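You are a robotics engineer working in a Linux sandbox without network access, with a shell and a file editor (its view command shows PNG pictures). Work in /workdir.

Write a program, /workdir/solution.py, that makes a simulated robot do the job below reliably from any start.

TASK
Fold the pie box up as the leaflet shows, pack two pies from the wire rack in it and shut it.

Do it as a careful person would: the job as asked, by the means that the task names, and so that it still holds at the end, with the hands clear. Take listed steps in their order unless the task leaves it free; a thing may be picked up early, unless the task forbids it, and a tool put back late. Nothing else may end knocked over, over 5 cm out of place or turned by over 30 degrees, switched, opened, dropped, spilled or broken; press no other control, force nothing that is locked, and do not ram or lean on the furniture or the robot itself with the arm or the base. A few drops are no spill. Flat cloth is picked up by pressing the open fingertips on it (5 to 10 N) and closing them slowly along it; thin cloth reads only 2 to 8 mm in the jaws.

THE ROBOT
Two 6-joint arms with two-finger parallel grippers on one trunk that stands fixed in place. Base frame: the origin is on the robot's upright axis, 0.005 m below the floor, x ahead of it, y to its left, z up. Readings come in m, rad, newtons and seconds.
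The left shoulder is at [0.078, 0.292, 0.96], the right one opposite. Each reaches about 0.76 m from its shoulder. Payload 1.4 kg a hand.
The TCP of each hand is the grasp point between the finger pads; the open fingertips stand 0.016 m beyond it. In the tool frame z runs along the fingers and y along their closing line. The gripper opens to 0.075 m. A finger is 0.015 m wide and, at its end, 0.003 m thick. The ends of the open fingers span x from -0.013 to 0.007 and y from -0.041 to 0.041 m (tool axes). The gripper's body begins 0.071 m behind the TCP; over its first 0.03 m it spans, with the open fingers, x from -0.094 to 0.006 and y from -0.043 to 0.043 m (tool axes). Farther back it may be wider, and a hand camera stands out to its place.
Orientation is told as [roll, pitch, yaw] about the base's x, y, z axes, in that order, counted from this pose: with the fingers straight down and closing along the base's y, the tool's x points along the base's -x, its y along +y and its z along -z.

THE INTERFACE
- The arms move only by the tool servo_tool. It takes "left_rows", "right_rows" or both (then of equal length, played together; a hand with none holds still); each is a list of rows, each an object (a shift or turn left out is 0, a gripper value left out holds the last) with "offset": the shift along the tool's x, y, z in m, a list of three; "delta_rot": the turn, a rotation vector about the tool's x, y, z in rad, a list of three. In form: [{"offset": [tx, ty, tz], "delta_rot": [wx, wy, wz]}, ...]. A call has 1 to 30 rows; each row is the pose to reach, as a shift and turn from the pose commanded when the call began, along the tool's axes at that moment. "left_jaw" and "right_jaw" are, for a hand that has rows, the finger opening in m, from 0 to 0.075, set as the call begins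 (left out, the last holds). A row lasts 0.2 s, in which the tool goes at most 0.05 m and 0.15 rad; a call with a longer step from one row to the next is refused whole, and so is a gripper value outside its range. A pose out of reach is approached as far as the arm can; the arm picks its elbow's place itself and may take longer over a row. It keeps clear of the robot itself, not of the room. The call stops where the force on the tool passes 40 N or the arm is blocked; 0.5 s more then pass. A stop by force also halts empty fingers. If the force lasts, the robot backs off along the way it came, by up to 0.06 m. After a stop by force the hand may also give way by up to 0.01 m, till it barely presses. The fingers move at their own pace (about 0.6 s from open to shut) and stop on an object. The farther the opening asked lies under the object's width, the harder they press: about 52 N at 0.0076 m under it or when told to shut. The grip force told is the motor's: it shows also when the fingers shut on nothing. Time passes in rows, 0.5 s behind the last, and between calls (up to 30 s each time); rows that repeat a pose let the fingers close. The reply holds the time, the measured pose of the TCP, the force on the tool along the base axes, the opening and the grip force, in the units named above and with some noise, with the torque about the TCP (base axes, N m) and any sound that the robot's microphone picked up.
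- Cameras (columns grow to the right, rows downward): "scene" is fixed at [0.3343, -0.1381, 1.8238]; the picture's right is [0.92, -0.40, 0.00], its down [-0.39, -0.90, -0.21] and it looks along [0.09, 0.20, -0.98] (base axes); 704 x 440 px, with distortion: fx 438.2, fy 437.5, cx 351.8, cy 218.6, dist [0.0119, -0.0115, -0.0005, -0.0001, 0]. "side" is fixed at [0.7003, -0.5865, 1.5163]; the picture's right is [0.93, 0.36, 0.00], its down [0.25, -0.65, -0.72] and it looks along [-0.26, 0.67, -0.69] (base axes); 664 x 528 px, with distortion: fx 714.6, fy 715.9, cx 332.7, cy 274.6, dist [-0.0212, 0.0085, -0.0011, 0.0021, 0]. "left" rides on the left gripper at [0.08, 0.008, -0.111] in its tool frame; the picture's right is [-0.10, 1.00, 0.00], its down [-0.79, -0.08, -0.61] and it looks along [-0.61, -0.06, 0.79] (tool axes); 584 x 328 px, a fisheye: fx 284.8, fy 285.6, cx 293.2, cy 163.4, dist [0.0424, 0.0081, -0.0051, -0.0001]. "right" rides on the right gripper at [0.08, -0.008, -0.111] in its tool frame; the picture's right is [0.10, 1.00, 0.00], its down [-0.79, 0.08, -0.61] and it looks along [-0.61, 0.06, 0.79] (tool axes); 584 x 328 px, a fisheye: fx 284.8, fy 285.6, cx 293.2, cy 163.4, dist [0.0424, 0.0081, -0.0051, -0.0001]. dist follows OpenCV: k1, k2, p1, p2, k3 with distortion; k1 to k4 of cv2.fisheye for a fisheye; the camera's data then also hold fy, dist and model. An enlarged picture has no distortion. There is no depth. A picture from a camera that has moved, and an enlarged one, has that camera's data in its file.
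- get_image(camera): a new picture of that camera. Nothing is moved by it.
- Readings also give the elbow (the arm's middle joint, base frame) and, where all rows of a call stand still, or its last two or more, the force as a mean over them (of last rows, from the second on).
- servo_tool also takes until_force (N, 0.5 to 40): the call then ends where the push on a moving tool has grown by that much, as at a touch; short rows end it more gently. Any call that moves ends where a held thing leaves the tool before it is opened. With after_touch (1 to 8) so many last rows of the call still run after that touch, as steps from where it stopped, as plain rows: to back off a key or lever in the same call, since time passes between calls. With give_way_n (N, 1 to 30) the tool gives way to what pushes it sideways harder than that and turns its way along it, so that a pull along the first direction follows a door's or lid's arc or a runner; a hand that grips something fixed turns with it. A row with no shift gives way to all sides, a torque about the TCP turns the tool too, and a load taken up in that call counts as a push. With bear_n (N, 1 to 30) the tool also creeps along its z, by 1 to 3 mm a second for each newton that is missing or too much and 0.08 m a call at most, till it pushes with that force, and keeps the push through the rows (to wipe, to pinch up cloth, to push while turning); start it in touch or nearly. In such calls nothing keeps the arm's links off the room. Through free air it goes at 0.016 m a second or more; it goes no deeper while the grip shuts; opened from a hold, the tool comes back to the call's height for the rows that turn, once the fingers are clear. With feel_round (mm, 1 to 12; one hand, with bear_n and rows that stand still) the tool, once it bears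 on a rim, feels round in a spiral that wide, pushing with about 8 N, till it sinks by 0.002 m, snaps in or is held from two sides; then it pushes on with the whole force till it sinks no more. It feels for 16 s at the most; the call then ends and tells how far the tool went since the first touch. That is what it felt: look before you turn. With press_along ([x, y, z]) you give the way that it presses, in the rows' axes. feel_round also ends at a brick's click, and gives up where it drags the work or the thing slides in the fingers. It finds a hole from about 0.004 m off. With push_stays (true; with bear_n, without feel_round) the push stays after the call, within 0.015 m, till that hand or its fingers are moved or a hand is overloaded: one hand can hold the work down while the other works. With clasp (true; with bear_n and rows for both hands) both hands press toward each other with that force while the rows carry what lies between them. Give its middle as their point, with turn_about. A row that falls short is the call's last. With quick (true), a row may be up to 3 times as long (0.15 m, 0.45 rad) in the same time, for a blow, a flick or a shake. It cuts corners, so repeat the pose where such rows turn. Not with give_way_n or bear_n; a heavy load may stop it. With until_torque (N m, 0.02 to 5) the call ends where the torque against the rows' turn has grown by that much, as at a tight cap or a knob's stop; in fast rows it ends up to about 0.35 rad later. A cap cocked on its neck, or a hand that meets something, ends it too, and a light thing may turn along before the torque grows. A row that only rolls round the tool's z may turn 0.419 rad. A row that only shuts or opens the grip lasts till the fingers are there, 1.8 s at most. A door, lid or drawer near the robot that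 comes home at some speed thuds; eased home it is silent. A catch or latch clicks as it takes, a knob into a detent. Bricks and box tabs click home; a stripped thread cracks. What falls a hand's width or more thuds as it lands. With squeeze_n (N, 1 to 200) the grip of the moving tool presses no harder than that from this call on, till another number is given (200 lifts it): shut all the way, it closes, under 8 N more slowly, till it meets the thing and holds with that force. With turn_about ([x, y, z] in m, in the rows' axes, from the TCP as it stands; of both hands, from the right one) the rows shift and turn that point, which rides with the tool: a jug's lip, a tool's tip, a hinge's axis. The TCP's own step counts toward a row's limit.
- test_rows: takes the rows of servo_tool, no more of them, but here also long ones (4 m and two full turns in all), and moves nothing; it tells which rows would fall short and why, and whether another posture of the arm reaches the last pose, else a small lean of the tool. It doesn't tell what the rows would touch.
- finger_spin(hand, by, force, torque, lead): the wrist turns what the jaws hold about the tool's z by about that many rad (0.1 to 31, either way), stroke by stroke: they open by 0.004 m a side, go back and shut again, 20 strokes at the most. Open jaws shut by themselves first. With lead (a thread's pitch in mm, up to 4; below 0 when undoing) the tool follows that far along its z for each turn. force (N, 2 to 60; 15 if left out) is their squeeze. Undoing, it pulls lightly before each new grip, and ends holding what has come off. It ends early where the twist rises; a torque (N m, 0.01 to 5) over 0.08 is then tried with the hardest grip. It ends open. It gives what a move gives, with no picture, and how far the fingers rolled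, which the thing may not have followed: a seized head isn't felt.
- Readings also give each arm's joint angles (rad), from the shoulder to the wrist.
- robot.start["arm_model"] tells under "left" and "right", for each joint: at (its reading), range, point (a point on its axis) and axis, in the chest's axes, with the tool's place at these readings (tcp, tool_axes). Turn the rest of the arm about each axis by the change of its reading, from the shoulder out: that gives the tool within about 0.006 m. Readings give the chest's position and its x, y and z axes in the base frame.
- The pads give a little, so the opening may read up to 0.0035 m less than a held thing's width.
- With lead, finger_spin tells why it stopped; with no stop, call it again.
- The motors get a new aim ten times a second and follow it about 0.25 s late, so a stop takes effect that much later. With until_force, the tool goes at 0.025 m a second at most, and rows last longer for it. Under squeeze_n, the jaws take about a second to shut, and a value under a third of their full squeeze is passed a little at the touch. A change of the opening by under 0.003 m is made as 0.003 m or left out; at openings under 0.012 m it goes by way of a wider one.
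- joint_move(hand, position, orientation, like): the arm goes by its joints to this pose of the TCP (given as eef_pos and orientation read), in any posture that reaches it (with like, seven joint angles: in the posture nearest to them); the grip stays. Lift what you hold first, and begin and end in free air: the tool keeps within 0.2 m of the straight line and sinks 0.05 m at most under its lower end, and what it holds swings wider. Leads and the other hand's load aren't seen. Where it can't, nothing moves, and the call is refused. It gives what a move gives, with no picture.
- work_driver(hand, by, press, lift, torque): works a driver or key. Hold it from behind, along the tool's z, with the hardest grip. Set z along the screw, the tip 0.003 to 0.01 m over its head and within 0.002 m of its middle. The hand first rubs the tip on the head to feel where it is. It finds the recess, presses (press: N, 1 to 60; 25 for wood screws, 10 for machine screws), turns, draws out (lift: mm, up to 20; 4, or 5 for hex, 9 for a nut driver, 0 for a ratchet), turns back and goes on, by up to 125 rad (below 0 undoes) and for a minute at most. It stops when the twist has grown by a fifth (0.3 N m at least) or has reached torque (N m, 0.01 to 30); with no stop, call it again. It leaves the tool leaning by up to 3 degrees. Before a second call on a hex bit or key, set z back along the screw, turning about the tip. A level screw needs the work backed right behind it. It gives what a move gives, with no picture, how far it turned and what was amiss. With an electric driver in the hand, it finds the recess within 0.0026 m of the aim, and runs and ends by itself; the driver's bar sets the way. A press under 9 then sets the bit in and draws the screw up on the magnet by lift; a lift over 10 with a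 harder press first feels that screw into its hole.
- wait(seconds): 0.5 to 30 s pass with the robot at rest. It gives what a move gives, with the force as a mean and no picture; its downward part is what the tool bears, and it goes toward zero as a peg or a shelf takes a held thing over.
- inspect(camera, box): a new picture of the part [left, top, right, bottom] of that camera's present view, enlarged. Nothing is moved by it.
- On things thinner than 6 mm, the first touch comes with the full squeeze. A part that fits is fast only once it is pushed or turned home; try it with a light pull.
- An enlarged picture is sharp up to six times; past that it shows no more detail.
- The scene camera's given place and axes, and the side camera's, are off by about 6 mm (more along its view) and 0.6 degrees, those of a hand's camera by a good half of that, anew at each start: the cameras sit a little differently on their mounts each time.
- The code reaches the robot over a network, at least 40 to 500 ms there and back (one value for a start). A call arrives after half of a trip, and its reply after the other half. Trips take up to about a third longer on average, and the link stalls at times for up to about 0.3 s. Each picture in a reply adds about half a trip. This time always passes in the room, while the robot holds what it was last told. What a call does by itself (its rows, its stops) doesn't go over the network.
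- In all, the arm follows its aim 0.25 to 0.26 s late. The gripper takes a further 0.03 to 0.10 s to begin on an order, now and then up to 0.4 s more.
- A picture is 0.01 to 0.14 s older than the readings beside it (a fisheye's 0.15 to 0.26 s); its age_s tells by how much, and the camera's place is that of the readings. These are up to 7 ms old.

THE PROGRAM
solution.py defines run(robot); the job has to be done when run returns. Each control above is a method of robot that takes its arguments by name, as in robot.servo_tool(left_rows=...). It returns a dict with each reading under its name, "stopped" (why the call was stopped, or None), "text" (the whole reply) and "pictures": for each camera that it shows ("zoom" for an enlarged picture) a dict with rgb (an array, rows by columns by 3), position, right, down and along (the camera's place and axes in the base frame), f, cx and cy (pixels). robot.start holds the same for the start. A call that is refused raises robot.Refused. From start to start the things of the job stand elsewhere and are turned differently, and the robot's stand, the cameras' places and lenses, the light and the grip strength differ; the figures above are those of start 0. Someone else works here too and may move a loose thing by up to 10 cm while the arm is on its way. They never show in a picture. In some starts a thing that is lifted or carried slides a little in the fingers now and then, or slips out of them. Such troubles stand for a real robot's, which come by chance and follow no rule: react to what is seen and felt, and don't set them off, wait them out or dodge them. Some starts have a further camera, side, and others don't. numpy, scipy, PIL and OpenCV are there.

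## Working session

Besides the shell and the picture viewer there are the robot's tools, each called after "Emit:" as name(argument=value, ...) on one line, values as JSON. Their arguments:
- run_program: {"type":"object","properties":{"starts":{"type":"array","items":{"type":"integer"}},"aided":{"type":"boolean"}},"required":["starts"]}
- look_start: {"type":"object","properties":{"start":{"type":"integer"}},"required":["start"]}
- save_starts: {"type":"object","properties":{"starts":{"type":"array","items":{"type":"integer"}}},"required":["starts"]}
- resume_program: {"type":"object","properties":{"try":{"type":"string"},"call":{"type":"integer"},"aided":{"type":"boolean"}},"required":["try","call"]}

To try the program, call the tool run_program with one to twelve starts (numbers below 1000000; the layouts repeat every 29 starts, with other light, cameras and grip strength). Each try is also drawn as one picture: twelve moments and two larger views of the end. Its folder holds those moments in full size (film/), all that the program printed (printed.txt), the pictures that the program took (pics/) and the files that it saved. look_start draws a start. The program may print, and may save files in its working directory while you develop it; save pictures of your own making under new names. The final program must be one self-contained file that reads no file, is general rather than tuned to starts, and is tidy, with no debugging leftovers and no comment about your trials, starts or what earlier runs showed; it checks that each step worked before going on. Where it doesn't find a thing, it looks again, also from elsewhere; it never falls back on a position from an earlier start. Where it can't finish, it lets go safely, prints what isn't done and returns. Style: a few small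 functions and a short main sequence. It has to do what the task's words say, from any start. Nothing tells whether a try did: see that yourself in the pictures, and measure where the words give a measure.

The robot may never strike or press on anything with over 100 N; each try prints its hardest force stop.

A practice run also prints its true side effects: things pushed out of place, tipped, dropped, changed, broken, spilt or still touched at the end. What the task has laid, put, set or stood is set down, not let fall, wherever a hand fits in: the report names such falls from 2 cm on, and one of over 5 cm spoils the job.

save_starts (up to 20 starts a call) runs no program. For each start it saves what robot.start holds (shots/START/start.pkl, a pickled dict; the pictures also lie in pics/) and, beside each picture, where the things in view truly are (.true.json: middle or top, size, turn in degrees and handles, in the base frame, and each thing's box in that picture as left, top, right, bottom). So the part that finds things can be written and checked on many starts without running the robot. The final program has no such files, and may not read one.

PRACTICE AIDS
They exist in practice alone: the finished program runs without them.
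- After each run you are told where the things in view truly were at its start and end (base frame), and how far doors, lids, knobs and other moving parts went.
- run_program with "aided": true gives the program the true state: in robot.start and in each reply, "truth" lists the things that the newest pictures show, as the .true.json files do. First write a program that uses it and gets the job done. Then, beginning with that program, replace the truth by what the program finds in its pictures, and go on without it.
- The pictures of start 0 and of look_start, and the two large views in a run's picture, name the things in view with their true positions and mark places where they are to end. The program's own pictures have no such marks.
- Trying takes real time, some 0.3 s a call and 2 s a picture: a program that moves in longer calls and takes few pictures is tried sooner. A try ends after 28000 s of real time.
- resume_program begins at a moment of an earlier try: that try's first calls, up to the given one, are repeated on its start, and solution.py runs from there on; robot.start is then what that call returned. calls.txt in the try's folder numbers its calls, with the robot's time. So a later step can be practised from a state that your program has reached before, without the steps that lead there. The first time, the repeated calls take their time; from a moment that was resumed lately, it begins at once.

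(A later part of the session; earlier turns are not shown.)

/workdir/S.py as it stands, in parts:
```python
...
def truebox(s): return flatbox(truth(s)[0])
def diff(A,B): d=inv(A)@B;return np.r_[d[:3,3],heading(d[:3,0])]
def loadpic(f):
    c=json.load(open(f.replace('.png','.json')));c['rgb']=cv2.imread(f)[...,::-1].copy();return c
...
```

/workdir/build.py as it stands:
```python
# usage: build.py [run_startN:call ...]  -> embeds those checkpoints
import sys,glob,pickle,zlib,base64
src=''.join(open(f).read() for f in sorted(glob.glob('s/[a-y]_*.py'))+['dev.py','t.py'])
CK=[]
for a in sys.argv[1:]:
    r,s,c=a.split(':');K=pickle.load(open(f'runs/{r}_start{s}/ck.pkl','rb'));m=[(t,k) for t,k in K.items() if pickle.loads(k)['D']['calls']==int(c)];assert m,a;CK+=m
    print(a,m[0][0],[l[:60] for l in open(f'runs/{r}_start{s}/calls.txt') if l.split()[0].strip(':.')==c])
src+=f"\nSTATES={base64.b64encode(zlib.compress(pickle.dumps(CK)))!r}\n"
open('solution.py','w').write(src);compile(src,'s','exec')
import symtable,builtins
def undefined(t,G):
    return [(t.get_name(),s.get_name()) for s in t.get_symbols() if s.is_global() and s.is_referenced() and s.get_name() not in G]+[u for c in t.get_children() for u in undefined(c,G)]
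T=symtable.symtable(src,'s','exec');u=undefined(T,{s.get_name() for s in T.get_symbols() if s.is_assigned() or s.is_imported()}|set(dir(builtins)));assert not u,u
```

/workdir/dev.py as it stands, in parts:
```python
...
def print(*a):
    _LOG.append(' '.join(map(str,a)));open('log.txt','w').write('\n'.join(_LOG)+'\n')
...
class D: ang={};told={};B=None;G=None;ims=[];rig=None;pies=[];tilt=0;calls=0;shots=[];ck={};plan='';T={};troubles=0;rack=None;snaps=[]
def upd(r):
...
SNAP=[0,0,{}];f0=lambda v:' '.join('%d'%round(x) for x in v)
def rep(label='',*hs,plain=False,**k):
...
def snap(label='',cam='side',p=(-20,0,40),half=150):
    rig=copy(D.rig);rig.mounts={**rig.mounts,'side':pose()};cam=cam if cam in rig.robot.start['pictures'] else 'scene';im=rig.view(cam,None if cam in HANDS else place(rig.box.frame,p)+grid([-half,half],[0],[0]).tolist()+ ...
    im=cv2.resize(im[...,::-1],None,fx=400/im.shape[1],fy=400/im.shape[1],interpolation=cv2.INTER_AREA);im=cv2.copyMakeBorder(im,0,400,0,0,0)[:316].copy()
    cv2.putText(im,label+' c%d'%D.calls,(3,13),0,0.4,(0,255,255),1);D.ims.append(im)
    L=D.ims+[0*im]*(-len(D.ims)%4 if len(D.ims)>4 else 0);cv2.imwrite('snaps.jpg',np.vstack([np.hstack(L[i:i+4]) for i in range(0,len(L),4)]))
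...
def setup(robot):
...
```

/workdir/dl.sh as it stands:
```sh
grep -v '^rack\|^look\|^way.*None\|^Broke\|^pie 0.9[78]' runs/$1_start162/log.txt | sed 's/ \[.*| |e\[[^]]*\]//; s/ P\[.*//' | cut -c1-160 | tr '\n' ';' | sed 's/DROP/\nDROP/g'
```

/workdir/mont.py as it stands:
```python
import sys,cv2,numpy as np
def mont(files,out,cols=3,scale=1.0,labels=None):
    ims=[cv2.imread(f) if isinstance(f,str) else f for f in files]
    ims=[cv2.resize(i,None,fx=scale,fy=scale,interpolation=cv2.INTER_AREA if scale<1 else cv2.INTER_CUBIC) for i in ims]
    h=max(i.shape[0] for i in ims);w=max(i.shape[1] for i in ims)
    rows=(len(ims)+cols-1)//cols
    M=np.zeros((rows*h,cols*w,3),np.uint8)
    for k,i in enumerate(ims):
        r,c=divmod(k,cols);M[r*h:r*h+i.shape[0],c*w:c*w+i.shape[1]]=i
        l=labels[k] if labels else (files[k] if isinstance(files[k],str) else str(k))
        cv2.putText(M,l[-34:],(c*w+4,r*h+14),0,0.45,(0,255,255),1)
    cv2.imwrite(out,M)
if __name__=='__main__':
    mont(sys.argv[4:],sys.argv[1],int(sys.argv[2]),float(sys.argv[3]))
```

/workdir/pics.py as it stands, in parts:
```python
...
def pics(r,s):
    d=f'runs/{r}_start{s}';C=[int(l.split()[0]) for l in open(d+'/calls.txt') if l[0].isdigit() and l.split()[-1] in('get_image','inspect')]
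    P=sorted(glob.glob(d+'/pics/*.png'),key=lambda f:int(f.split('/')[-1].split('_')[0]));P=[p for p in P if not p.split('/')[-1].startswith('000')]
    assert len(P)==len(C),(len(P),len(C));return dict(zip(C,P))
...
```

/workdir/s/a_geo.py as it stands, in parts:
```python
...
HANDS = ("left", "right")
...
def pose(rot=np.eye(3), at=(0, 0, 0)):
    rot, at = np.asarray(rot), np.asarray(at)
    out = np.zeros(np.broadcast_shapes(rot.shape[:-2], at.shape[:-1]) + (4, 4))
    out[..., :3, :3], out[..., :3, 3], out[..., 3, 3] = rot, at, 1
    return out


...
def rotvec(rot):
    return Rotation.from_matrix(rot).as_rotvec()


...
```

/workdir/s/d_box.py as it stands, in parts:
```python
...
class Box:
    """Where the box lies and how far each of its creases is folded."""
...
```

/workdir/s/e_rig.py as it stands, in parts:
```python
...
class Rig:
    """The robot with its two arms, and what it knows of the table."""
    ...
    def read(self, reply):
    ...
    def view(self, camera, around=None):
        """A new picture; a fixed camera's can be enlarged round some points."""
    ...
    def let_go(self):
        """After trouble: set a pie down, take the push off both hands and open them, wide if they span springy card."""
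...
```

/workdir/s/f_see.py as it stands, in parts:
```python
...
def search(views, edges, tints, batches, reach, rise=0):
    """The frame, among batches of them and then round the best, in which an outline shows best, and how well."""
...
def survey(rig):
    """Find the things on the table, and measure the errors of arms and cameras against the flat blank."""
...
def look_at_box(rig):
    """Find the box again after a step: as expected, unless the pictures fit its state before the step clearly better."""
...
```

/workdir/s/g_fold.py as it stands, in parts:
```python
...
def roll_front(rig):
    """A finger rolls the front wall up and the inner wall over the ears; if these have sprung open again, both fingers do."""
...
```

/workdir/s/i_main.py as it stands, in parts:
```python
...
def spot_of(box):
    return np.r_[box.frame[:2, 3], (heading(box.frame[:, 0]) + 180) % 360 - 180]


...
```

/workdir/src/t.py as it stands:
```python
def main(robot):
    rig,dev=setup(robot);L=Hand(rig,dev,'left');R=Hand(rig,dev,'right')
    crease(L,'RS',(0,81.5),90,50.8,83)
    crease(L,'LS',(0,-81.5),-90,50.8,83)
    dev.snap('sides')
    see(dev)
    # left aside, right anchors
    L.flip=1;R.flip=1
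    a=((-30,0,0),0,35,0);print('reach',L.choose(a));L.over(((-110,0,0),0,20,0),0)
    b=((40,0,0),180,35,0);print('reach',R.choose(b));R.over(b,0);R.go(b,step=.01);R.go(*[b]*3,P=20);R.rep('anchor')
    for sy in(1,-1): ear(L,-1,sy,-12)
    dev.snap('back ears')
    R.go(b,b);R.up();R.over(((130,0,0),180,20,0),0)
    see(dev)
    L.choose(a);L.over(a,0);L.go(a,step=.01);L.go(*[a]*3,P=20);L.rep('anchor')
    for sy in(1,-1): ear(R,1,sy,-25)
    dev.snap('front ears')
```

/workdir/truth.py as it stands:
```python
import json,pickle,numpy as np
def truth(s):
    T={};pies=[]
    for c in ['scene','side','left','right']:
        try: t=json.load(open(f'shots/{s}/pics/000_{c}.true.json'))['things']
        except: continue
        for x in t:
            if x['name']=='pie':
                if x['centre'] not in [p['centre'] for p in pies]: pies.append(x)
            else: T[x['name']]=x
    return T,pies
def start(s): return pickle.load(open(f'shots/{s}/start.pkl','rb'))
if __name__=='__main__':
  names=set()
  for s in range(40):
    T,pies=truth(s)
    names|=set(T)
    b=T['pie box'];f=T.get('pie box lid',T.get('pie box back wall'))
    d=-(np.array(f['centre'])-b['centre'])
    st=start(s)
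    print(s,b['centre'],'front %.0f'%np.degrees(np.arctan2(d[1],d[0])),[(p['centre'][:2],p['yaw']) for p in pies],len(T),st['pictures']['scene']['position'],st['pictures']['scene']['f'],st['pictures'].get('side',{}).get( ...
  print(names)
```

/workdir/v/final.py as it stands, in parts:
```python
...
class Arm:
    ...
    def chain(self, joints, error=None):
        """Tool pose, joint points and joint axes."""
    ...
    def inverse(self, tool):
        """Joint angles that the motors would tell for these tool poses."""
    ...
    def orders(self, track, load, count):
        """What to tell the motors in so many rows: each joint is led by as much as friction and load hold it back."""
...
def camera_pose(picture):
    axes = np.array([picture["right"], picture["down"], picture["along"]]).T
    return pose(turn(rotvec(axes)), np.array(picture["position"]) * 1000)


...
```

```bash
cd /workdir && cat S.py ed.py; grep -h -A28 "== roll_front" runs/085_start*/log.txt | grep -v "^force" | cut -c1-130 | head -10; for s in runs/085_start* runs/082_start*; do echo -n "$s: "; grep "^pinch" $s/log.txt | sed 's/.*|e\[\(.*\)\] w\([0-9]*\).*/\2/' | tr '\n' ' '; echo; done; grep -A48 "== roll_front" runs/085_start162/log.txt | cut -c1-110
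```

```text
import glob,time,pickle,json,sys,os
os.environ.setdefault('OMP_NUM_THREADS','1');os.environ.setdefault('OPENBLAS_NUM_THREADS','1')
from truth import truth,start
from mont import mont
def rep(*a,**k): pass
def note(*a,**k): pass
for f in sorted(glob.glob('/workdir/s/[a-z]_*.py')): exec(compile(open(f).read(),f,'exec'))
np.set_printoptions(precision=2,suppress=True,linewidth=200)
LOC={'pie box':(0,0),'pie box back wall':(-94.7,0),'pie box front wall':(94.8,0),'pie box lid':(-184.2,0),'pie box lid flap':(-269.1,0),'pie box wall top':(123.7,0),'pie box left side':(0,-107.2),'pie box right side':(0,107.2),'pie box left lid wing':(-187.2,-96.2),'pie box right lid wing':(-187.2,96.2),'pie box left back ear':(-94.2,-107.1),'pie box right back ear':(-94.2,107.1),'pie box left front ear':(95.1,-106.8),'pie box right front ear':(95.1,106.8),'pie box inner wall':(151.8,0)}
def flatbox(T):
    n=[k for k in LOC if k in T]
    a=np.array([complex(*LOC[k]) for k in n]);b=np.array([complex(*T[k]['centre'][:2]) for k in n])*1000
    r=np.sum((b-b.mean())*np.conj(a-a.mean()));r/=abs(r);o=b.mean()-r*a.mean()
    return pose(rz(np.degrees(np.angle(r))),[o.real,o.imag,(T['pie box']['centre'][2]+sum(T['pie box']['foot_top_z']))/3*1000])
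def truebox(s): return flatbox(truth(s)[0])
def diff(A,B): d=inv(A)@B;return np.r_[d[:3,3],heading(d[:3,0])]
def loadpic(f):
    c=json.load(open(f.replace('.png','.json')));c['rgb']=cv2.imread(f)[...,::-1].copy();return c
class R0:
    def __init__(s,st): s.start=st

def sviews(s,fix=True):
    st=start(s);rig=Rig(R0(st));rig.read(st)
    b=[a.balls(a.joints,a.jaw) for a in rig.arms.values()]+[(BEAM,np.full(len(BEAM),70))]
    c,r=map(np.concatenate,zip(*b))
    return [View(st['pictures'][k],camera_pose(st['pictures'][k]),c,r) for k in('scene','side')]
def plan_img(V,z,S=4.2):
    X,Y=np.meshgrid(np.arange(920,20,-S),np.arange(720,-600,-S),indexing='ij');P=np.stack([X,Y,0*X+z],-1)
    im=None
    for v in V:
        i=sample(v.shade,v.spots(P))[...,:3];im=i if im is None else np.where(np.isnan(im),i,im)
    im=np.exp(im);im=np.nan_to_num(im*150/np.nanmedian(im[...,0])).clip(0,255).astype(np.uint8)[...,::-1].copy()
    return im,lambda p:np.int32(np.stack([(720-p[...,1])/S,(920-p[...,0])/S],-1))
def out(s,r='058'): return pickle.load(open(f'runs/{r}_start{s}/out.pkl','rb'))
def mkview(rig,pic,cam,J={}):
    for h,j in J.items(): rig.arms[h].joints=j
    b=[a.balls(a.joints,a.jaw) for a in rig.arms.values()]+[(BEAM,np.full(len(BEAM),70))]
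    a=rig.arms.get(cam)
    return View(pic,a.camera(a.joints,a.slack,a.error) if a else rig.mounts[cam]@camera_pose(pic),*map(np.concatenate,zip(*b)))
def mktours(rig,o):
    T=[]
    for h,(P,J,Sl) in zip(HANDS,o['tours']):
        rig.arms[h].jaw=0
        T.append((np.array([mkview(rig,p,h,{**o['J'],h:j}) for p,j in zip(P,J)]),J,Sl))
    return T
def draw(v,box=None,m=None,k=1):
    im=v.picture['rgb'][...,::-1].copy();im[np.isnan(v.shade[...,0])]//=2;im=cv2.resize(im,None,fx=k,fy=k)
    if box is not None:
        e=box.edges()
        for p in v.spots(e[box.shown(v.camera[:3,3]),0]): cv2.circle(im,np.int32((p+.5)*k),k-1,(0,0,255),-1)
    if m is not None:
        for p in m.spots: cv2.circle(im,np.int32((p+.5)*k),k-1,(255,0,0),-1)
    return im
def dryrig(s):
    f=f'/workdir/v/dry{s}.pkl'
    if not os.path.exists(f):
        V=sviews(s);F=truebox(s);l=find_leaflet(V,Box(F));pickle.dump((find_brink(V,Box(F),l),l),open(f,'wb'))
    F=truebox(s);T,pies=truth(s);rig=Rig(R0(start(s)));rig.box=Box(F);rig.brink,rig.leaflet=pickle.load(open(f,'rb'))
    rig.pies=[pose(rz(p['yaw']),[*np.array(p['centre'][:2])*1000,F[2,3]+20]) for p in pies];d=(rig.pies[1]-rig.pies[0])[:3,3]
    rig.rack=pose(rz(heading(d)),rig.pies[0][:3,3]+d/2-[0,0,10])
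    for a in rig.arms.values(): a.error[9:12]=np.random.default_rng(s).normal(0,.04,3)
    return rig
SH={'left side':'LS','right side':'RS','left front ear':'LF','right front ear':'RF','left back ear':'LB','right back ear':'RB','front wall':'FW','wall top':'WT','inner wall':'IW','back wall':'BW','lid':'LID','flap':'FL','left wing':'LW','right wing':'RW'}
def shots(r): return pickle.load(open(f'/workdir/runs/{r.replace(":","_start")}/shots.pkl','rb'))
def shot_views(s):
    b=list(s['balls'])
    for c,_ in s['balls']:
        h=opened(HAND_BALLS,0);M=np.linalg.lstsq(np.c_[h,np.ones(len(h))],c[:len(h)],rcond=None)[0];b.append((opened(TIP_BALLS,0)@M[:3]+M[3],TIP_BALLS[:,3]))
    b=b+[(BEAM,np.full(len(BEAM),70))];c,r=map(np.concatenate,zip(*b))
    return [View({**p,'rgb':cv2.imdecode(p['rgb'],1)},cam,c,r) for p,cam in s['views']]
def angs(a): return ' '.join('%s%.0f'%(SH[k],v) for k,v in a.items() if k in SH and abs(v)>2)
def sheet(ims,H=420):
    ims=[cv2.resize(i,None,fx=H/i.shape[0],fy=H/i.shape[0],interpolation=cv2.INTER_AREA) for i in ims]
    rows=[np.hstack(ims[i:i+2]) for i in range(0,len(ims),2)];w=max(r.shape[1] for r in rows)
    return np.vstack([cv2.copyMakeBorder(r,0,0,0,w-r.shape[1],0) for r in rows])
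def ckrig(a):
    r,s,c=a.split(':');K=pickle.load(open(f'/workdir/runs/{r}_start{s}/ck.pkl','rb'))
    c=[k for k in map(pickle.loads,K.values()) if k['D']['calls']==int(c)][0]
    for p in c['start']['pictures'].values(): p['rgb']=np.zeros(p['rgb'],np.uint8)
    rig=Rig(R0(c['start']));vars(rig).update(c['rig']);rig.box=Box(**c['box']);rig.seen=Box(**c['seen'])
    for h,a in rig.arms.items(): vars(a).update(c['arms'][h])
    rig.D=c['D'];return rig
def firstrig(r):
    K=pickle.load(open(f'/workdir/runs/{r.replace(":","_start")}/ck.pkl','rb'));return ckrig(r+':%d'%pickle.loads(K[min(K)])['D']['calls'])
def survey_views(r):
    rig=firstrig(r);fs=sorted(glob.glob(f'/workdir/runs/{r.replace(":","_start")}/pics/*.png'),key=lambda f:int(f.split('/')[-1].split('_')[0]));fs=[f for f in fs if '/000_' not in f]
    V=[]
    for f in fs:
        cam=f.split('_')[-1][:-4]
        if cam=='zoom': break
        p=loadpic(f);J={h:a.rest for h,a in rig.arms.items()}
        if cam in HANDS: a=rig.arms[cam];a.jaw=0;J[cam]=a.inverse(camera_pose(p)@inv(a.lens))
        V.append((cam,mkview(rig,p,cam,J)))
    print(r,[sum(c==h for c,_ in V) for h in HANDS],end=' ') if len(V)<33 else 0
    return rig,[v for c,v in V if c not in HANDS],[v for c,v in V if c in HANDS]
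# tiny editing helpers (dev only)
def sub(f,a,b,n=1):
    s=open(f).read();assert s.count(a)>=1,(f,a[:60]);assert n==0 or s.count(a)==n,(f,s.count(a),a[:60]);open(f,'w').write(s.replace(a,b))
def cut(f,a,b,new):
    s=open(f).read();i=s.index(a);j=s.index(b,i+1) if b else len(s);open(f,'w').write(s[:i]+new+s[j:])
A,B,C,D,E,F,G,H,I=['s/'+n+'.py' for n in 'a_geo b_arm c_cam d_box e_rig f_see g_fold h_pies i_main'.split()]
== roll_front () ck588
way -0.1 None
plan 1.37 [r, 0.06, 0, -1, l, 1.16, -45, 0, 45, -35, 0]
pinch c626 [1 2 0] -0/0 |RF90 WT71 IW109 |e[2 -1 -3] w8 P[0 0 1]
stroked c628 [1 2 0] -0/0 |WT74 IW106 |e[2 1 -5] w9 P[1 0 -17]
pinch c631 [1 2 0] -0/0 |WT78 IW103 |e[1 0 -1] w8 P[0 0 0]
--
== roll_front () ck556
way 0.3 None
plan 1.79 [r, 0.29, 30, -1, l, 0.17, -20, 0, 45, -18, 0]
runs/085_start145: 8 8 
runs/085_start146: 8 9 
runs/085_start152: 8 
runs/085_start153: 9 
runs/085_start155: 8 
runs/085_start156: 9 
runs/085_start157: 15 8 
runs/085_start158: 
runs/085_start159: 9 
runs/085_start160: 8 
runs/085_start162: 8 
runs/085_start171: 8 
runs/082_start118: 8 8 
runs/082_start119: 16 9 
runs/082_start120: 8 
runs/082_start121: 19 16 8 
runs/082_start122: 9 
runs/082_start125: 8 
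runs/082_start132: 8 
runs/082_start136: 8 8 
runs/082_start139: 17 16 15 14 8 
runs/082_start140: 8 
runs/082_start141: 9 
runs/082_start142: 19 17 13 9 
== roll_front () ck583
way -0.1 None
plan 1.43 [r, 0.12, 0, -1, l, 0.31, -32, 0, -90, 18, 30]
force c591 [0 0 0] 0/0 | |e[2 3 1] w0 P[0 0 -1]
force c592 [0 0 0] 0/0 | |e[3 -1 1] w0 P[-1 0 -1]
force c594 [0 0 0] 0/0 |FW35 WT3 IW2 |e[1 -2 -3] w15 P[0 0 1]
force c595 [0 0 0] 0/0 |FW51 WT5 IW5 |e[0 0 -1] w30 P[0 0 1]
force c596 [0 0 0] 0/0 |FW64 |e[3 0 0] w44 P[-1 0 1]
force c597 [0 0 0] 0/0 |FW79 |e[3 -1 1] w44 P[-2 0 1]
force c598 [0 0 0] 0/0 |FW90 |e[-2 2 5] w44 P[-1 0 0]
force c600 [0 0 0] 0/0 |WT13 IW10 |e[2 3 1] w44 P[-3 0 -2]
force c603 [0 0 0] 0/0 |WT31 IW12 |e[-4 3 5] w44 P[-3 -1 -5]
force c605 [0 0 0] 0/0 |WT50 |e[-4 2 3] w44 P[0 -2 -7]
force c606 [0 0 0] 0/0 |WT66 |e[-3 2 3] w49 P[1 -2 -7]
force c607 [0 0 0] 0/0 |LF89 FW84 WT93 |e[2 1 -1] w49 P[1 -2 -6]
force c608 [0 0 0] 0/0 | |e[3 1 0] w48 P[1 -2 -6]
force c609 [0 0 0] 0/0 |FW85 WT95 IW8 |e[6 0 -3] w55 P[0 -2 -6]
force c611 [0 0 0] 0/0 |LF93 FW90 |e[3 -3 -5] w60 P[0 -2 -3]
force c612 [0 0 0] 0/0 | |e[3 -5 -4] w66 P[0 -1 -2]
force c613 [0 0 0] 0/0 | |e[4 -4 1] w66 P[-1 0 -3]
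force c614 [0 0 0] 0/0 | |e[-1 -2 2] w66 P[0 0 -3]
force c615 [0 0 0] 0/0 |LS90 WT98 IW13 |e[-2 -1 4] w66 P[0 0 -4]
force c616 [0 0 0] 0/0 |IW24 |e[-2 1 4] w62 P[1 1 -5]
force c617 [0 0 0] 0/0 |LF91 IW39 |e[-2 2 -1] w57 P[2 0 -4]
force c618 [0 0 0] 0/0 |IW50 |e[-2 3 -6] w51 P[2 0 -2]
force c619 [0 0 0] 0/0 |IW54 |e[-2 1 -5] w45 P[2 0 -1]
pinch c621 [1 0 0] 0/0 |RF90 WT70 IW110 |e[-1 1 -3] w8 P[0 0 1]
NOTE c623 ['heard: click, click']
stroked c623 [1 0 0] 0/0 |WT81 IW99 |e[1 1 -12] w9 P[0 0 -16]
look 0.63 err(-1 1 0 LF90>94 RF90>96) c632 [0 0 0] 0/0 |
== press_tabs () ck633
way -1.5 None
plan 0.01 [l, 0.01, -90, 0, -1]
tab c641 [1 -1 0] 0/0 |WT90 IW90 |e[-1 -2 -4] w0 P[0 0 -20]
tab c646 [1 -1 0] 0/0 | |e[1 -2 -5] w0 P[0 0 -20]
look 0.64 err(-1 0 0) c653 [0 0 0] -0/0 |
== crease ('left wing',) ck654
way 1.3 [385 110 -85]
plan 0.00 [l, 0.0, right side, 0, 15, 1]
led c661 [-16 12 4] -10/3 | |e[2 0 2] w2 P[0 0 0]
look 0.61 err(-1 0 0) c669 [3 0 0] 0/0 |
plan 1.23 [l, 1.23, 22.5, -10, -1]
lifted c678 [1 -1 0] 0/0 |LW37 |e[1 2 -1] w59 P[-1 -2 -19]
look 0.62 err(-1 0 0) c686 [1 0 0] -0/0 |LW14
== crease ('left wing',) ck687
way 0.4 None
plan 1.89 [l, 1.89, 48, -10, -1]
bent c697 [1 -1 0] 0/0 |LW71 |e[1 0 3] w31 P[-1 -1 -9]
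look 0.61 err(-1 0 0) c705 [-1 2 0] -0/0 |LW30
```

```bash
cd /workdir && cat > replay.py <<'E'
# replay.py RUN START CALL: redo the survey of a final-build run on its recorded pictures -> a checkpoint for build.py
from S import *
import S,pics as PP
r,s,call=sys.argv[1:4];M=iter(PP.pics(r,s).values());st=start(int(s))
class Fake:
    start=st;Refused=KeyError
    def get_image(me,camera,**k):
        f=next(M);c=f.split('_')[-1][:-4];assert c==('zoom' if k else camera),(f,camera);p=loadpic(f)
        if camera in HANDS:
            a=rig.arms[camera];T=camera_pose(p)@inv(a.lens)
            def mis(j): d=inv(T)@a.chain(j)[0];return np.r_[d[:3,3],300*rotvec(d[:3,:3])]
            j=least_squares(mis,a.inverse(T)).x;d=np.abs(j-a.joints).max()
            if d>.03: print('off',f,d)
            a.joints=j
        return {'pictures':{c:p}}
    inspect=get_image
def send(me,orders,options):
    for h,a in me.arms.items():
        o=orders[-1][HANDS.index(h)];j=a.goal if np.abs(o-a.goal).max()<.03 else o
        a.slack=np.clip(a.slack+(j-a.joints)/.004,-1,1);a.joints=j;a.order=o;a.jaw=options.get(h+'_jaw',a.jaw/1000)*1000
    return {'stopped':None,'text':''}
Rig.send=send;Rig.wait=lambda *a:0
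S.rep=lambda l,*a,**k:print(l)
rig=Rig(Fake());survey(rig);B=truebox(int(s));print(diff(B,rig.box.frame))
for a in rig.arms.values(): print(a.error[:12]*np.r_[1,1,1,[1000]*9])
rig.adrift=True
s0={k:v for k,v in st.items() if k not in('pictures','truth')};s0['pictures']={c:{**p,'rgb':p['rgb'].shape} for c,p in st['pictures'].items()}
pickle.dump({0:pickle.dumps(dict(start=s0,arms={h:vars(a) for h,a in rig.arms.items()},box=vars(rig.box),seen=vars(rig.seen),D=dict(ang={},B=B,G=rig.box.frame@inv(B),calls=int(call)),
    rig={k:v for k,v in vars(rig).items() if k not in('robot','arms','box','reply','seen')}))},open(f'runs/{r}_start{s}/ck.pkl','wb'))
E
time python3 replay.py 090 190 623
```

```text
spot 0.46
calibrated 0.97 [-1.45 -7.43  6.5 ]
brink [359.  16.  47.] leaflet [442.  85.   7.]
rack 0.69
pie 1.00
pie 1.00
look
[ 3.78  3.12  1.17 -0.34]
[ -6.72   2.23   1.71   0.3  -15.6    7.39  -0.07  -0.14  -0.03 -56.85 -35.35 -72.75]
[  7.09  -0.38  -2.75  -5.51 -17.7  -16.8   -0.17   0.03  -0.15  15.63 -51.23   8.88]
real	0m40.752s
user	0m40.561s
sys	0m2.003s
```

```bash
cd /workdir && cat > t.py <<'E'
def main(robot):
    rig=setup(robot)
    for a in rig.arms.values(): a.goal=a.order=a.joints
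    rig.view('scene');rig.view('side');upd(robot.get_image(camera='scene'))
    T=D.G@D.B;T[2,3]=rig.box.frame[2,3];rig.box=rig.seen=Box(T,D.ang);print(D.ang,spot_of(rig.box))
    look_at_box(rig)
    SNAP[0]=3;SNAP[2]=dict(p=(50,0,40),half=100)
    try: list(roll_front(rig))
    except Trouble as t:
        rep('TROUBLE %s'%t,*HANDS);snap('x',p=(50,0,30),half=90);snap('x','scene',p=(50,0,30),half=90);snap('l','left');snap('r','right');print(D.ang)
        rig.let_go()
    look_at_box(rig)
E
python3 build.py 090:190:623
```

```text
090:190:623 0 ['623 1268.5 s wait\n']
```

Emit:
resume_program(try="090_start190", call=623, aided=true)

```text
start 190: the program ran to its end; ended at 1395 s after 94 calls; force stops 0; side effects: none; picture: runs/093_start190/film.png
truly, at the start (base frame, m): pie box middle [0.488, 0.158, 0.74], turned 37.0 degrees; pie middle [0.744, 0.079, 0.766], turned 80.0 degrees; pie box inside top [0.487, 0.159, 0.742], turned 37.0 degrees; pie middle [0.722, -0.006, 0.766], turned 73.0 degrees; pie box left back ear middle [0.346, 0.169, 0.74], turned to 0.0 degrees (shut 90.0, open 0.0); pie box left lid wing middle [0.299, 0.25, 0.74], turned to 0.0 degrees (shut 90.0, open 0.0); pie box back wall middle [0.431, 0.234, 0.74], turned to -0.0 degrees (shut 90.0, open 0.0); pie box left side middle [0.403, 0.094, 0.74], turned to 0.0 degrees (shut 90.0, open 0.0); pie box lid middle [0.377, 0.305, 0.74], turned to -0.0 degrees (shut 90.0, open 0.0); pie box lid flap middle [0.326, 0.373, 0.74], turned to 0.0 degrees (shut 90.0, open 0.0); pie box left front ear middle [0.46, 0.018, 0.74], turned to -0.0 degrees (shut 90.0, open 0.0); pie box right back ear middle [0.517, 0.298, 0.74], turned to 0.0 degrees (shut 90.0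, open 0.0); pie box right lid wing middle [0.452, 0.366, 0.74], turned to 0.0 degrees (shut 90.0, open 0.0); pie box front wall middle [0.545, 0.082, 0.74], turned to -0.0 degrees (shut 90.0, open 0.0); pie box right side middle [0.574, 0.223, 0.74], turned to -0.0 degrees (shut 90.0, open 0.0); pie box wall top middle [0.563, 0.059, 0.74], turned to -0.0 degrees (shut 90.0, open 0.0)
truly, at the end (base frame, m): pie box middle [0.44, 0.11, 0.74], turned 5.0 degrees; pie middle [0.744, 0.079, 0.766], turned 80.0 degrees; pie box inside top [0.439, 0.112, 0.742], turned 5.0 degrees; pie middle [0.722, -0.006, 0.766], turned 73.0 degrees; teal t-shirt middle [0.035, 0.649, 0.762], its own corners (two of the hem, then the upper outer ends) [[-0.012, 0.571, 0.74], [0.079, 0.582, 0.754], [0.136, 0.63, 0.75], [-0.063, 0.693, 0.74]], the middle of its top edge [0.132, 0.705, 0.753], 24% lying open; pie box lid flap middle [0.418, 0.378, 0.74], turned to 0.0 degrees (shut 90.0, open 0.0); pie box left lid wing middle [0.329, 0.289, 0.74], turned to 0.3 degrees (shut 90.0, open 0.0); pie box lid middle [0.425, 0.294, 0.74], turned to -0.0 degrees (shut 90.0, open 0.0); pie box left back ear middle [0.381, 0.17, 0.767], turned to 91.1 degrees (shut 90.0, open 0.0); pie box right lid wing middle [0.52, 0.304, 0.741], turned to 0.7 degrees (shut 90.0, open 0.0)
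truly, parts that move: pie box left back ear turns from 90 (shut) to 0 (open) degrees: 0 at the start, -32.2 to 159 on the way, 91.1 at the end; pie box left lid wing turns from 90 (shut) to 0 (open) degrees: 0 at the start, 0 to 0.3 on the way, 0.3 at the end; pie box back wall turns from 90 (shut) to 0 (open) degrees: -0 at the start, -1 to 1.8 on the way, 0 at the end; pie box left side turns from 90 (shut) to 0 (open) degrees: 0 at the start, 0 to 147.8 on the way, 88.1 at the end; pie box lid turns from 90 (shut) to 0 (open) degrees: -0 at the start, -0.1 to 0.6 on the way, -0 at the end; pie box lid flap turns from 90 (shut) to 0 (open) degrees: 0 at the start, 0 to 0 on the way, 0 at the end; pie box left front ear turns from 90 (shut) to 0 (open) degrees: -0 at the start, -32.3 to 159.4 on the way, 89.6 at the end; pie box right back ear turns from 90 (shut) to 0 (open) degrees: 0 at the start, -19.1 to 159.5 on the way, 83.5 at the end
```

```bash
cd /workdir && cp old/solution_090.py solution.py; cut -c1-300 runs/092_start190/log.txt
```

```text
cut: runs/092_start190/log.txt: No such file or directory
```

```bash
cd /workdir && ls runs | tail -3; cut -c1-400 runs/093_start190/log.txt
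```

```text
090_start199
091_start179
093_start190
resume c623 [0 0 0] 0/0 |
{'left side': 88.3, 'left front ear': 90.4, 'left back ear': 91.1, 'right back ear': 92.0, 'front wall': 19.7, 'wall top': 1.3, 'inner wall': 1.3, 'back wall': -0.0, 'lid': 0.0, 'flap': 0.0, 'left wing': 0.3, 'right wing': 0.7} [443.2 108.9 -85.1]
look 0.51 err(-1 0 0) c634 [0 0 0] 0/0 |LS88 LF90 LB91 RB92 FW20
plan 1.61 [r, 0.26, 30, -1, l, 0.74, -32, 35, 0, -18, 15]
force c642 [1 0 0] -0/0 |RB84 RS85 RF91 |e[2 -1 0] w0 P[-1 1 0]
force c643 [1 0 0] -0/0 | |e[2 1 0] w0 P[0 0 0]
force c644 [1 0 0] -0/0 |FW33 WT3 IW2 |e[4 1 -3] w15 P[-1 0 0]
force c646 [1 0 0] 0/0 |FW47 WT6 IW5 |e[3 2 -2] w30 P[-1 -1 1]
force c647 [1 0 0] -0/0 |FW63 |e[3 1 0] w44 P[-2 -1 0]
force c648 [1 0 0] -0/0 |FW79 |e[0 -1 2] w44 P[-2 0 0]
force c650 [1 0 0] -0/0 |FW88 |e[-1 -1 2] w44 P[-2 0 -1]
force c651 [1 0 0] -0/0 |FW90 WT9 IW7 |e[5 5 0] w44 P[-2 0 -1]
force c654 [1 0 0] -0/0 |LF104 WT18 IW11 RF99 |e[3 5 2] w43 P[-6 0 -3]
force c658 [1 0 0] -0/0 |LF106 WT37 |e[-3 5 6] w44 P[-4 -2 -4]
force c661 [1 0 0] -0/0 |WT49 |e[-6 5 8] w48 P[-2 -2 -6]
force c664 [1 0 0] -0/0 |LF92 WT66 RF96 |e[-4 1 4] w48 P[2 -2 -7]
force c666 [1 0 0] -0/0 | |e[-3 2 5] w48 P[2 -2 -8]
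force c667 [1 0 0] -0/0 |WT69 IW13 |e[3 1 0] w55 P[1 -2 -8]
force c670 [1 0 0] -0/0 |LF99 IW18 |e[7 1 -1] w60 P[-4 1 -11]
force c672 [1 0 0] -0/0 |IW22 |e[5 2 1] w66 P[-3 0 -9]
force c673 [0 0 0] -0/0 |WT60 IW44 |e[-6 -1 -3] w66 P[0 -2 -6]
force c674 [0 0 0] -0/0 |LF92 IW52 |e[-5 -3 -2] w66 P[1 -2 -5]
force c678 [1 0 0] -0/0 |FW87 WT58 IW74 RF89 |e[1 -9 -7] w66 P[3 1 0]
force c679 [1 0 0] -0/0 | |e[4 1 5] w62 P[3 1 -2]
force c682 [1 0 0] -0/0 |IW82 |e[1 5 3] w57 P[2 0 -5]
force c684 [1 0 0] -0/0 |WT55 IW87 |e[-2 5 4] w51 P[2 0 -5]
force c685 [1 0 0] -0/0 |IW93 |e[-3 4 2] w45 P[2 -1 -4]
pinch c687 [1 1 1] -0/0 |FW90 WT60 IW119 RS88 |e[-2 3 1] w8 P[0 -1 0]
stroked c689 [1 1 0] -0/0 | |e[-1 -5 -16] w9 P[2 -2 -14]
pinch c692 [1 1 0] -0/0 | |e[-1 1 -3] w8 P[0 -1 1]
stroked c694 [1 1 0] -0/0 | |e[0 -3 -7] w8 P[1 -1 -17]
pinch c697 [1 1 0] -0/0 |WT58 IW121 |e[-1 1 -1] w8 P[0 -1 1]
stroked c699 [1 1 0] -0/0 |WT61 IW119 |e[-1 -6 -9] w9 P[2 0 -21]
pinch c702 [1 1 0] -0/0 |WT58 IW121 |e[0 0 0] w8 P[0 0 0]
stroked c704 [1 1 0] -1/0 |WT61 IW119 |e[-1 -6 -9] w10 P[2 0 -19]
look 0.53 err(-1 0 0 WT38>14 IW72>96 RF88>1) c713 [1 1 0] -1/0 |LF90 FW52 WT38 IW72
END [('55 301 26', 0), ('138 272 26', 0)] LS88 LF90 LB91 RB84 FW52 WT38 IW72 BW0 LID-0 FL0 LW0 RW1 RS86 RF88
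```

View /workdir/runs/093_start190/snaps.jpg

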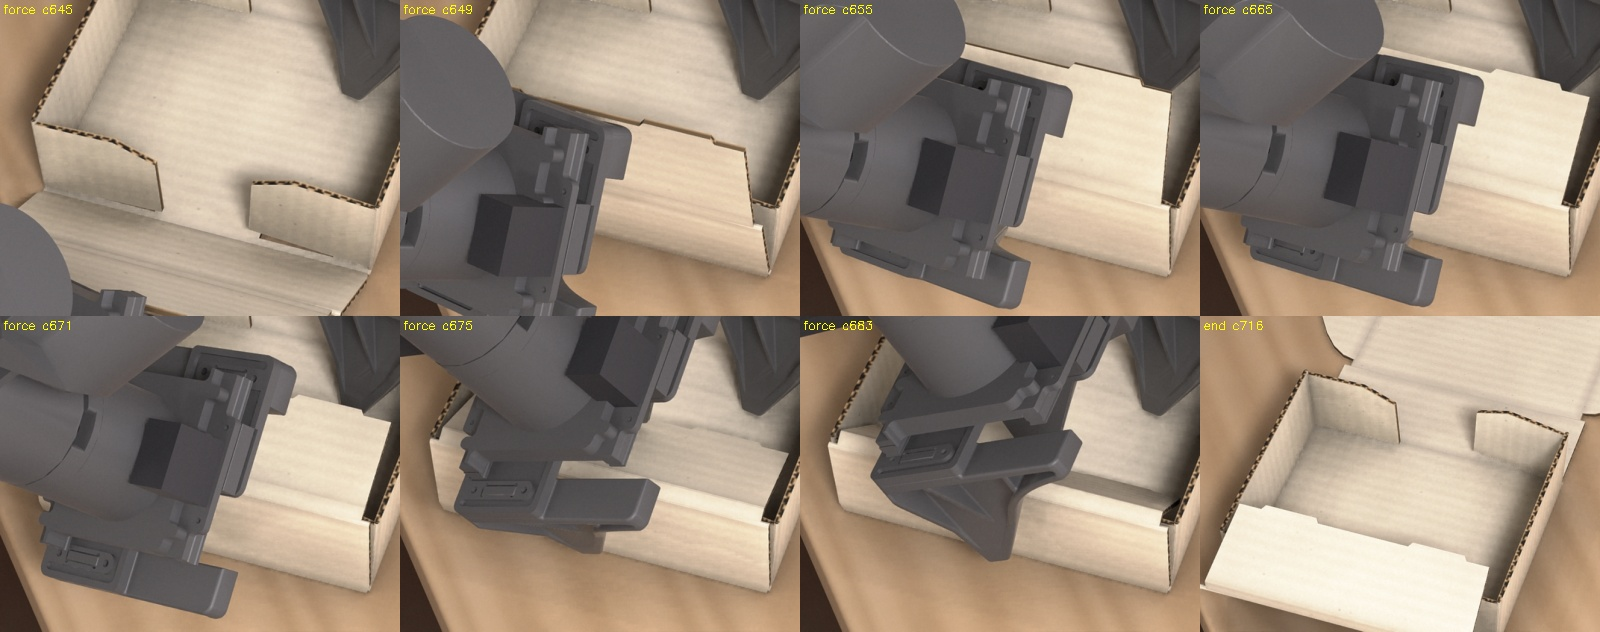

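```bash
cd /workdir && cat > x.py <<'E'
import glob,re
for d in sorted(glob.glob('runs/0[789]*_start*/log.txt')):
    L=open(d).read().split('\n');A={}
    on=0;out=None
    for l in L:
        if l.startswith('== roll_front') or (l.startswith('resume') and '093' in d): on=1;out=dict(n=0,mx={},pl='',A=None,st=[],e=[])
        elif l.startswith('==') or l.startswith('END'):
            if on and out['A']: print(d[5:-8].replace('_start',':'),out['pl'],' '.join('%s%s'%(k,out['A'].get(k)) for k in('LS','RS')),'| max',' '.join('%s%s'%(k,out['mx'].get(k)) for k in('FW','LF','RF','WT')),'|',*out['e'],'|',*out['st'])
            on=0
        m=re.search(r'\d+/\d+ \|([^|]*)',l)
        if m: A.update({k:int(v) for k,v in re.findall(r'([A-Z]+)(-?\d+)',m[1])})
        if on:
            if l.startswith('plan'): out['pl']=''.join(l.split(',')[2:4])
            if l.startswith('force'):
                out['n']+=1
                if out['n']==2: out['A']=dict(A)
                if out['n'] in(9,12): out['e'].append(re.search(r'e\[.*?\]',l)[0]+'WT%s'%A.get('WT'))
                for k,v in A.items(): out['mx'][k]=max(v,out['mx'].get(k,0))
            if l.startswith('stroked'): out['st'].append(A.get('WT'))
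            if 'click' in l: out['st'].append('c')
            if 'TROUBLE' in l: out['st'].append('T')
E
python3 x.py | tail -62
```

```text
071:60  20 -1 LS87 RS84 | max FW145 LF160 RF159 WT13 | e[0 6 2]WT13 e[1 0 2]WT5 | T
071:60  30 -1 LS30 RS18 | max FW146 LF43 RF65 WT12 | e[2 1 1]WT0 e[0 1 3]WT0 | 1
071:60  30 -1 LS36 RS18 | max FW138 LF44 RF62 WT76 | e[3 0 -2]WT1 e[0 0 0]WT1 | 44
071:64  30 -1 LS89 RS86 | max FW91 LF109 RF105 WT98 | e[7 -1 -2]WT18 e[0 4 3]WT79 | c 81
075:0  0 -1 LS92 RS88 | max FW90 LF92 RF93 WT98 | e[-1 3 5]WT23 e[3 1 -4]WT94 | c 82
075:10  30 -1 LS88 RS90 | max FW89 LF92 RF92 WT97 | e[0 5 6]WT24 e[1 2 0]WT92 | c 80
075:11  10 -1 LS92 RS86 | max FW90 LF92 RF92 WT97 | e[-4 4 5]WT30 e[3 2 1]WT93 | c 81
075:14  10 -1 LS92 RS86 | max FW90 LF92 RF92 WT98 | e[1 3 3]WT22 e[0 2 3]WT78 | c 81
075:16  20 -1 LS90 RS88 | max FW90 LF92 RF94 WT97 | e[-1 2 6]WT24 e[3 3 0]WT90 | c 80
075:17  30 -1 LS87 RS87 | max FW91 LF98 RF97 WT97 | e[5 4 0]WT20 e[-5 3 4]WT72 | c 82
075:18  0 -1 LS89 RS89 | max FW90 LF92 RF92 WT98 | e[-5 3 5]WT32 e[2 0 -2]WT94 | c 81
075:19  30 -1 LS88 RS88 | max FW61 LF102 RF103 WT61 | e[-1 1 6]WT56 | T
075:7  0 -1 LS92 RS88 | max FW90 LF91 RF98 WT98 | e[0 2 6]WT21 e[3 2 -1]WT94 | 70
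075:8  10 -1 LS92 RS84 | max FW90 LF91 RF92 WT98 | e[-2 5 6]WT25 e[-1 1 1]WT82 | c 81
078:16  20 -1 LS87 RS86 | max FW90 LF94 RF94 WT98 | e[2 2 5]WT23 e[-1 3 3]WT78 | c 81
078:17  10 -1 LS87 RS86 | max FW91 LF98 RF96 WT98 | e[4 1 5]WT18 e[0 3 4]WT80 | c 81
078:19  30 -1 LS89 RS89 | max FW90 LF98 RF96 WT98 | e[-2 4 6]WT26 e[2 2 0]WT88 | c 81
078:2  30 -1 LS89 RS87 | max FW90 LF91 RF98 WT98 | e[0 4 4]WT21 e[0 3 1]WT79 | c 81
078:20  30 -1 LS88 RS89 | max FW90 LF92 RF92 WT93 | e[-2 4 6]WT26 e[1 1 -1]WT93 | 69 78 78 c
078:22  30 -1 LS89 RS86 | max FW90 LF93 RF92 WT98 | e[-3 5 5]WT23 e[4 1 -3]WT94 | c 81
078:23  30 -1 LS87 RS92 | max FW90 LF94 RF92 WT98 | e[-1 5 3]WT27 e[-3 3 5]WT67 | c 80
078:25  10 -1 LS88 RS86 | max FW91 LF92 RF92 WT98 | e[-1 1 5]WT25 e[0 3 2]WT80 | c 81
078:27  30 -1 LS89 RS88 | max FW90 LF92 RF92 WT97 | e[-1 4 6]WT24 e[4 1 0]WT91 | c 81
078:4  30 -1 LS88 RS90 | max FW90 LF96 RF96 WT96 | e[-1 4 5]WT24 e[3 3 -2]WT92 | c 82
078:9  0 -1 LS88 RS86 | max FW91 LF98 RF98 WT98 | e[-1 2 5]WT26 e[0 2 0]WT93 | c 81
079:13  0 -1 LS88 RS84 | max FW90 LF94 RF92 WT97 | e[2 1 5]WT18 e[3 2 -1]WT90 | c 81
079:16  10 -1 LS88 RS86 | max FW90 LF94 RF94 WT97 | e[3 3 5]WT21 e[0 1 0]WT88 | c 81
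079:17  10 -1 LS87 RS88 | max FW90 LF94 RF94 WT97 | e[2 3 2]WT24 e[-2 3 4]WT74 | c 81
079:2  20 -1 LS89 RS88 | max FW90 LF92 RF93 WT97 | e[1 3 4]WT19 e[1 3 -2]WT87 | c 81
079:21  10 -1 LS89 RS85 | max FW91 LF94 RF96 WT98 | e[0 4 5]WT22 e[1 2 0]WT89 | 79 c
079:23  30 -1 LS89 RS87 | max FW90 LF92 RF92 WT98 | e[-2 6 6]WT23 e[-2 0 7]WT54 | c 81 T
079:24  10 -1 LS88 RS86 | max FW90 LF96 RF95 WT98 | e[1 3 4]WT23 e[-3 2 4]WT76 | T
079:24  10 -1 LS88 RS86 | max FW66 LF97 RF106 WT79 | e[0 1 6]WT68 | T
079:26  -10 -1 LS88 RS90 | max FW91 LF95 RF92 WT98 | e[0 1 6]WT23 e[1 1 0]WT93 | c 80
079:27  30 -1 LS89 RS87 | max FW90 LF97 RF97 WT98 | e[6 5 1]WT13 e[-5 3 6]WT64 | c 81
079:28  10 -1 LS88 RS84 | max FW91 LF94 RF94 WT98 | e[-2 3 4]WT28 e[-2 1 2]WT80 | c 81
079:5  0 -1 LS87 RS85 | max FW89 LF92 RF92 WT98 | e[2 1 6]WT18 e[2 3 -1]WT92 | c 82
081:24  10 -1 LS88 RS86 | max FW88 LF89 RF92 WT77 | e[-1 1 -4]WT77 | c 80
082:118  20 -1 LS88 RS84 | max FW91 LF102 RF96 WT97 | e[0 2 5]WT22 e[0 4 2]WT86 | 79 c 79
082:119  20 -1 LS88 RS89 | max FW91 LF93 RF95 WT98 | e[0 3 4]WT28 e[-1 3 1]WT88 | c 82
082:120  20 -1 LS89 RS90 | max FW91 LF97 RF97 WT98 | e[1 0 1]WT27 e[-5 3 5]WT75 | c 80
082:121  30 -1 LS89 RS90 | max FW90 LF95 RF92 WT98 | e[-5 4 8]WT29 e[5 3 0]WT94 | c 80
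082:122  0 -1 LS92 RS85 | max FW90 LF92 RF92 WT97 | e[-3 3 6]WT29 e[2 3 0]WT93 | c 81
082:125  10 -1 LS87 RS90 | max FW90 LF98 RF92 WT97 | e[1 2 4]WT27 e[1 3 0]WT93 | c 81
082:132  10 -1 LS89 RS89 | max FW90 LF92 RF92 WT98 | e[-1 4 5]WT27 e[2 2 -1]WT94 | c 82
082:136  30 -1 LS86 RS89 | max FW90 LF92 RF92 WT96 | e[-3 4 6]WT26 e[1 1 -1]WT93 | 73 c 81
082:139  30 -1 LS88 RS86 | max FW91 LF93 RF94 WT97 | e[-2 3 5]WT22 e[-2 2 0]WT82 | c 81
082:140  10 -1 LS89 RS85 | max FW91 LF92 RF92 WT98 | e[-4 3 5]WT31 e[1 0 -2]WT94 | c 81
082:141  30 -1 LS92 RS86 | max FW90 LF92 RF92 WT97 | e[-4 5 8]WT27 e[3 1 -1]WT93 | c 81
082:142  30 -1 LS89 RS87 | max FW89 LF96 RF94 WT97 | e[1 5 4]WT21 e[2 2 -1]WT90 | c 81
085:145  0 -1 LS90 RS89 | max FW90 LF91 RF92 WT98 | e[-3 3 5]WT29 e[3 2 -2]WT94 | 74 c 81
085:146  30 -1 LS88 RS90 | max FW89 LF92 RF92 WT97 | e[3 5 3]WT19 e[0 0 0]WT91 | 78 c 80
085:152  10 -1 LS88 RS89 | max FW90 LF93 RF93 WT98 | e[-4 4 7]WT30 e[2 2 -2]WT93 | c 80
085:153  10 -1 LS87 RS84 | max FW90 LF95 RF94 WT97 | e[1 1 4]WT22 e[1 3 1]WT89 | c 81
085:155  10 -1 LS87 RS87 | max FW89 LF92 RF92 WT98 | e[-2 3 5]WT26 e[1 1 -1]WT92 | c 82
085:156  10 -1 LS92 RS84 | max FW90 LF92 RF92 WT98 | e[-2 4 6]WT27 e[3 1 -1]WT93 | c 80
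085:157  20 -1 LS88 RS89 | max FW90 LF94 RF94 WT98 | e[1 2 5]WT22 e[2 3 -1]WT89 | c 80
085:159  10 -1 LS88 RS88 | max FW90 LF96 RF96 WT98 | e[2 3 5]WT23 e[0 2 1]WT86 | c 81
085:160  20 -1 LS87 RS87 | max FW90 LF94 RF94 WT98 | e[3 4 3]WT22 e[-4 3 4]WT81 | c 82
085:162  0 -1 LS88 RS90 | max FW90 LF93 RF92 WT98 | e[-4 3 5]WT31 e[2 1 -1]WT93 | c 81
085:171  0 -1 LS88 RS88 | max FW90 LF92 RF92 WT96 | e[-3 3 6]WT30 e[1 1 1]WT90 | c 80
093:190  30 -1 LS88 RS85 | max FW90 LF106 RF99 WT69 | e[3 5 2]WT18 e[-4 1 4]WT66 | 60 60 61 61
```

```bash
cd /workdir && cat > t_roll.py <<'E'
def main(robot):
    rig=setup(robot)
    for a in rig.arms.values(): a.goal=a.order=a.joints
    rig.view('side');rig.view('scene')
    T=D.G@D.B;T[2,3]=rig.box.frame[2,3];rig.box=rig.seen=Box(T@pose(at=[-1,0,0]),D.ang)
    try: list(roll_front(rig))
    except Trouble as t:
        rep('TROUBLE %s'%t,*HANDS);snap('x',p=(50,0,30),half=90);rig.let_go()
E
(echo "ROLL_UP[10:13]=[(-17,55,-36,48),(-15,50,-35,48),(-16,49,-35,48)]"; cat t_roll.py) > t.py; python3 build.py 090:190:623
```

```text
090:190:623 0 ['623 1268.5 s wait\n']
```

Emit:
resume_program(try="090_start190", call=623, aided=true)

```text
start 190: the program ran to its end; ended at 1347 s after 62 calls; force stops 0; side effects: none; picture: runs/094_start190/film.png
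truly, at the start (base frame, m): pie box middle [0.488, 0.158, 0.74], turned 37.0 degrees; pie middle [0.744, 0.079, 0.766], turned 80.0 degrees; pie box inside top [0.487, 0.159, 0.742], turned 37.0 degrees; pie middle [0.722, -0.006, 0.766], turned 73.0 degrees; pie box left back ear middle [0.346, 0.169, 0.74], turned to 0.0 degrees (shut 90.0, open 0.0); pie box left lid wing middle [0.299, 0.25, 0.74], turned to 0.0 degrees (shut 90.0, open 0.0); pie box back wall middle [0.431, 0.234, 0.74], turned to -0.0 degrees (shut 90.0, open 0.0); pie box left side middle [0.403, 0.094, 0.74], turned to 0.0 degrees (shut 90.0, open 0.0); pie box lid middle [0.377, 0.305, 0.74], turned to -0.0 degrees (shut 90.0, open 0.0); pie box lid flap middle [0.326, 0.373, 0.74], turned to 0.0 degrees (shut 90.0, open 0.0); pie box left front ear middle [0.46, 0.018, 0.74], turned to -0.0 degrees (shut 90.0, open 0.0); pie box right back ear middle [0.517, 0.298, 0.74], turned to 0.0 degrees (shut 90.0, open 0.0); pie box right lid wing middle [0.452, 0.366, 0.74], turned to 0.0 degrees (shut 90.0, open 0.0); pie box front wall middle [0.545, 0.082, 0.74], turned to -0.0 degrees (shut 90.0, open 0.0); pie box right side middle [0.574, 0.223, 0.74], turned to -0.0 degrees (shut 90.0, open 0.0); pie box wall top middle [0.563, 0.059, 0.74], turned to -0.0 degrees (shut 90.0, open 0.0)
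truly, at the end (base frame, m): pie box middle [0.442, 0.109, 0.74], turned 5.0 degrees; pie middle [0.744, 0.079, 0.766], turned 80.0 degrees; pie box inside top [0.442, 0.111, 0.742], turned 5.0 degrees; pie middle [0.722, -0.006, 0.766], turned 73.0 degrees; teal t-shirt middle [0.035, 0.649, 0.762], its own corners (two of the hem, then the upper outer ends) [[-0.012, 0.571, 0.74], [0.079, 0.582, 0.754], [0.136, 0.63, 0.75], [-0.063, 0.693, 0.74]], the middle of its top edge [0.132, 0.705, 0.753], 24% lying open; pie box lid flap middle [0.419, 0.377, 0.74], turned to 0.0 degrees (shut 90.0, open 0.0); pie box left lid wing middle [0.33, 0.287, 0.74], turned to 0.3 degrees (shut 90.0, open 0.0); pie box lid middle [0.426, 0.293, 0.74], turned to -0.1 degrees (shut 90.0, open 0.0); pie box left back ear middle [0.383, 0.169, 0.766], turned to 91.1 degrees (shut 90.0, open 0.0); pie box right lid wing middle [0.521, 0.304, 0.741], turned to 0.7 degrees (shut 90.0, open 0.0)
truly, parts that move: pie box left back ear turns from 90 (shut) to 0 (open) degrees: 0 at the start, 0 to 91.1 on the way, 91.1 at the end; pie box left lid wing turns from 90 (shut) to 0 (open) degrees: 0 at the start, 0 to 0.3 on the way, 0.3 at the end; pie box back wall turns from 90 (shut) to 0 (open) degrees: -0 at the start, -0 to 1.1 on the way, 0.1 at the end; pie box left side turns from 90 (shut) to 0 (open) degrees: 0 at the start, 0 to 90.5 on the way, 88.8 at the end; pie box lid turns from 90 (shut) to 0 (open) degrees: -0 at the start, -0.1 to -0 on the way, -0.1 at the end; pie box lid flap turns from 90 (shut) to 0 (open) degrees: 0 at the start, 0 to 0 on the way, 0 at the end; pie box left front ear turns from 90 (shut) to 0 (open) degrees: -0 at the start, -0 to 93.3 on the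 way, 89.6 at the end; pie box right back ear turns from 90 (shut) to 0 (open) degrees: 0 at the start, 0 to 92.5 on the way, 92.4 at the end
```

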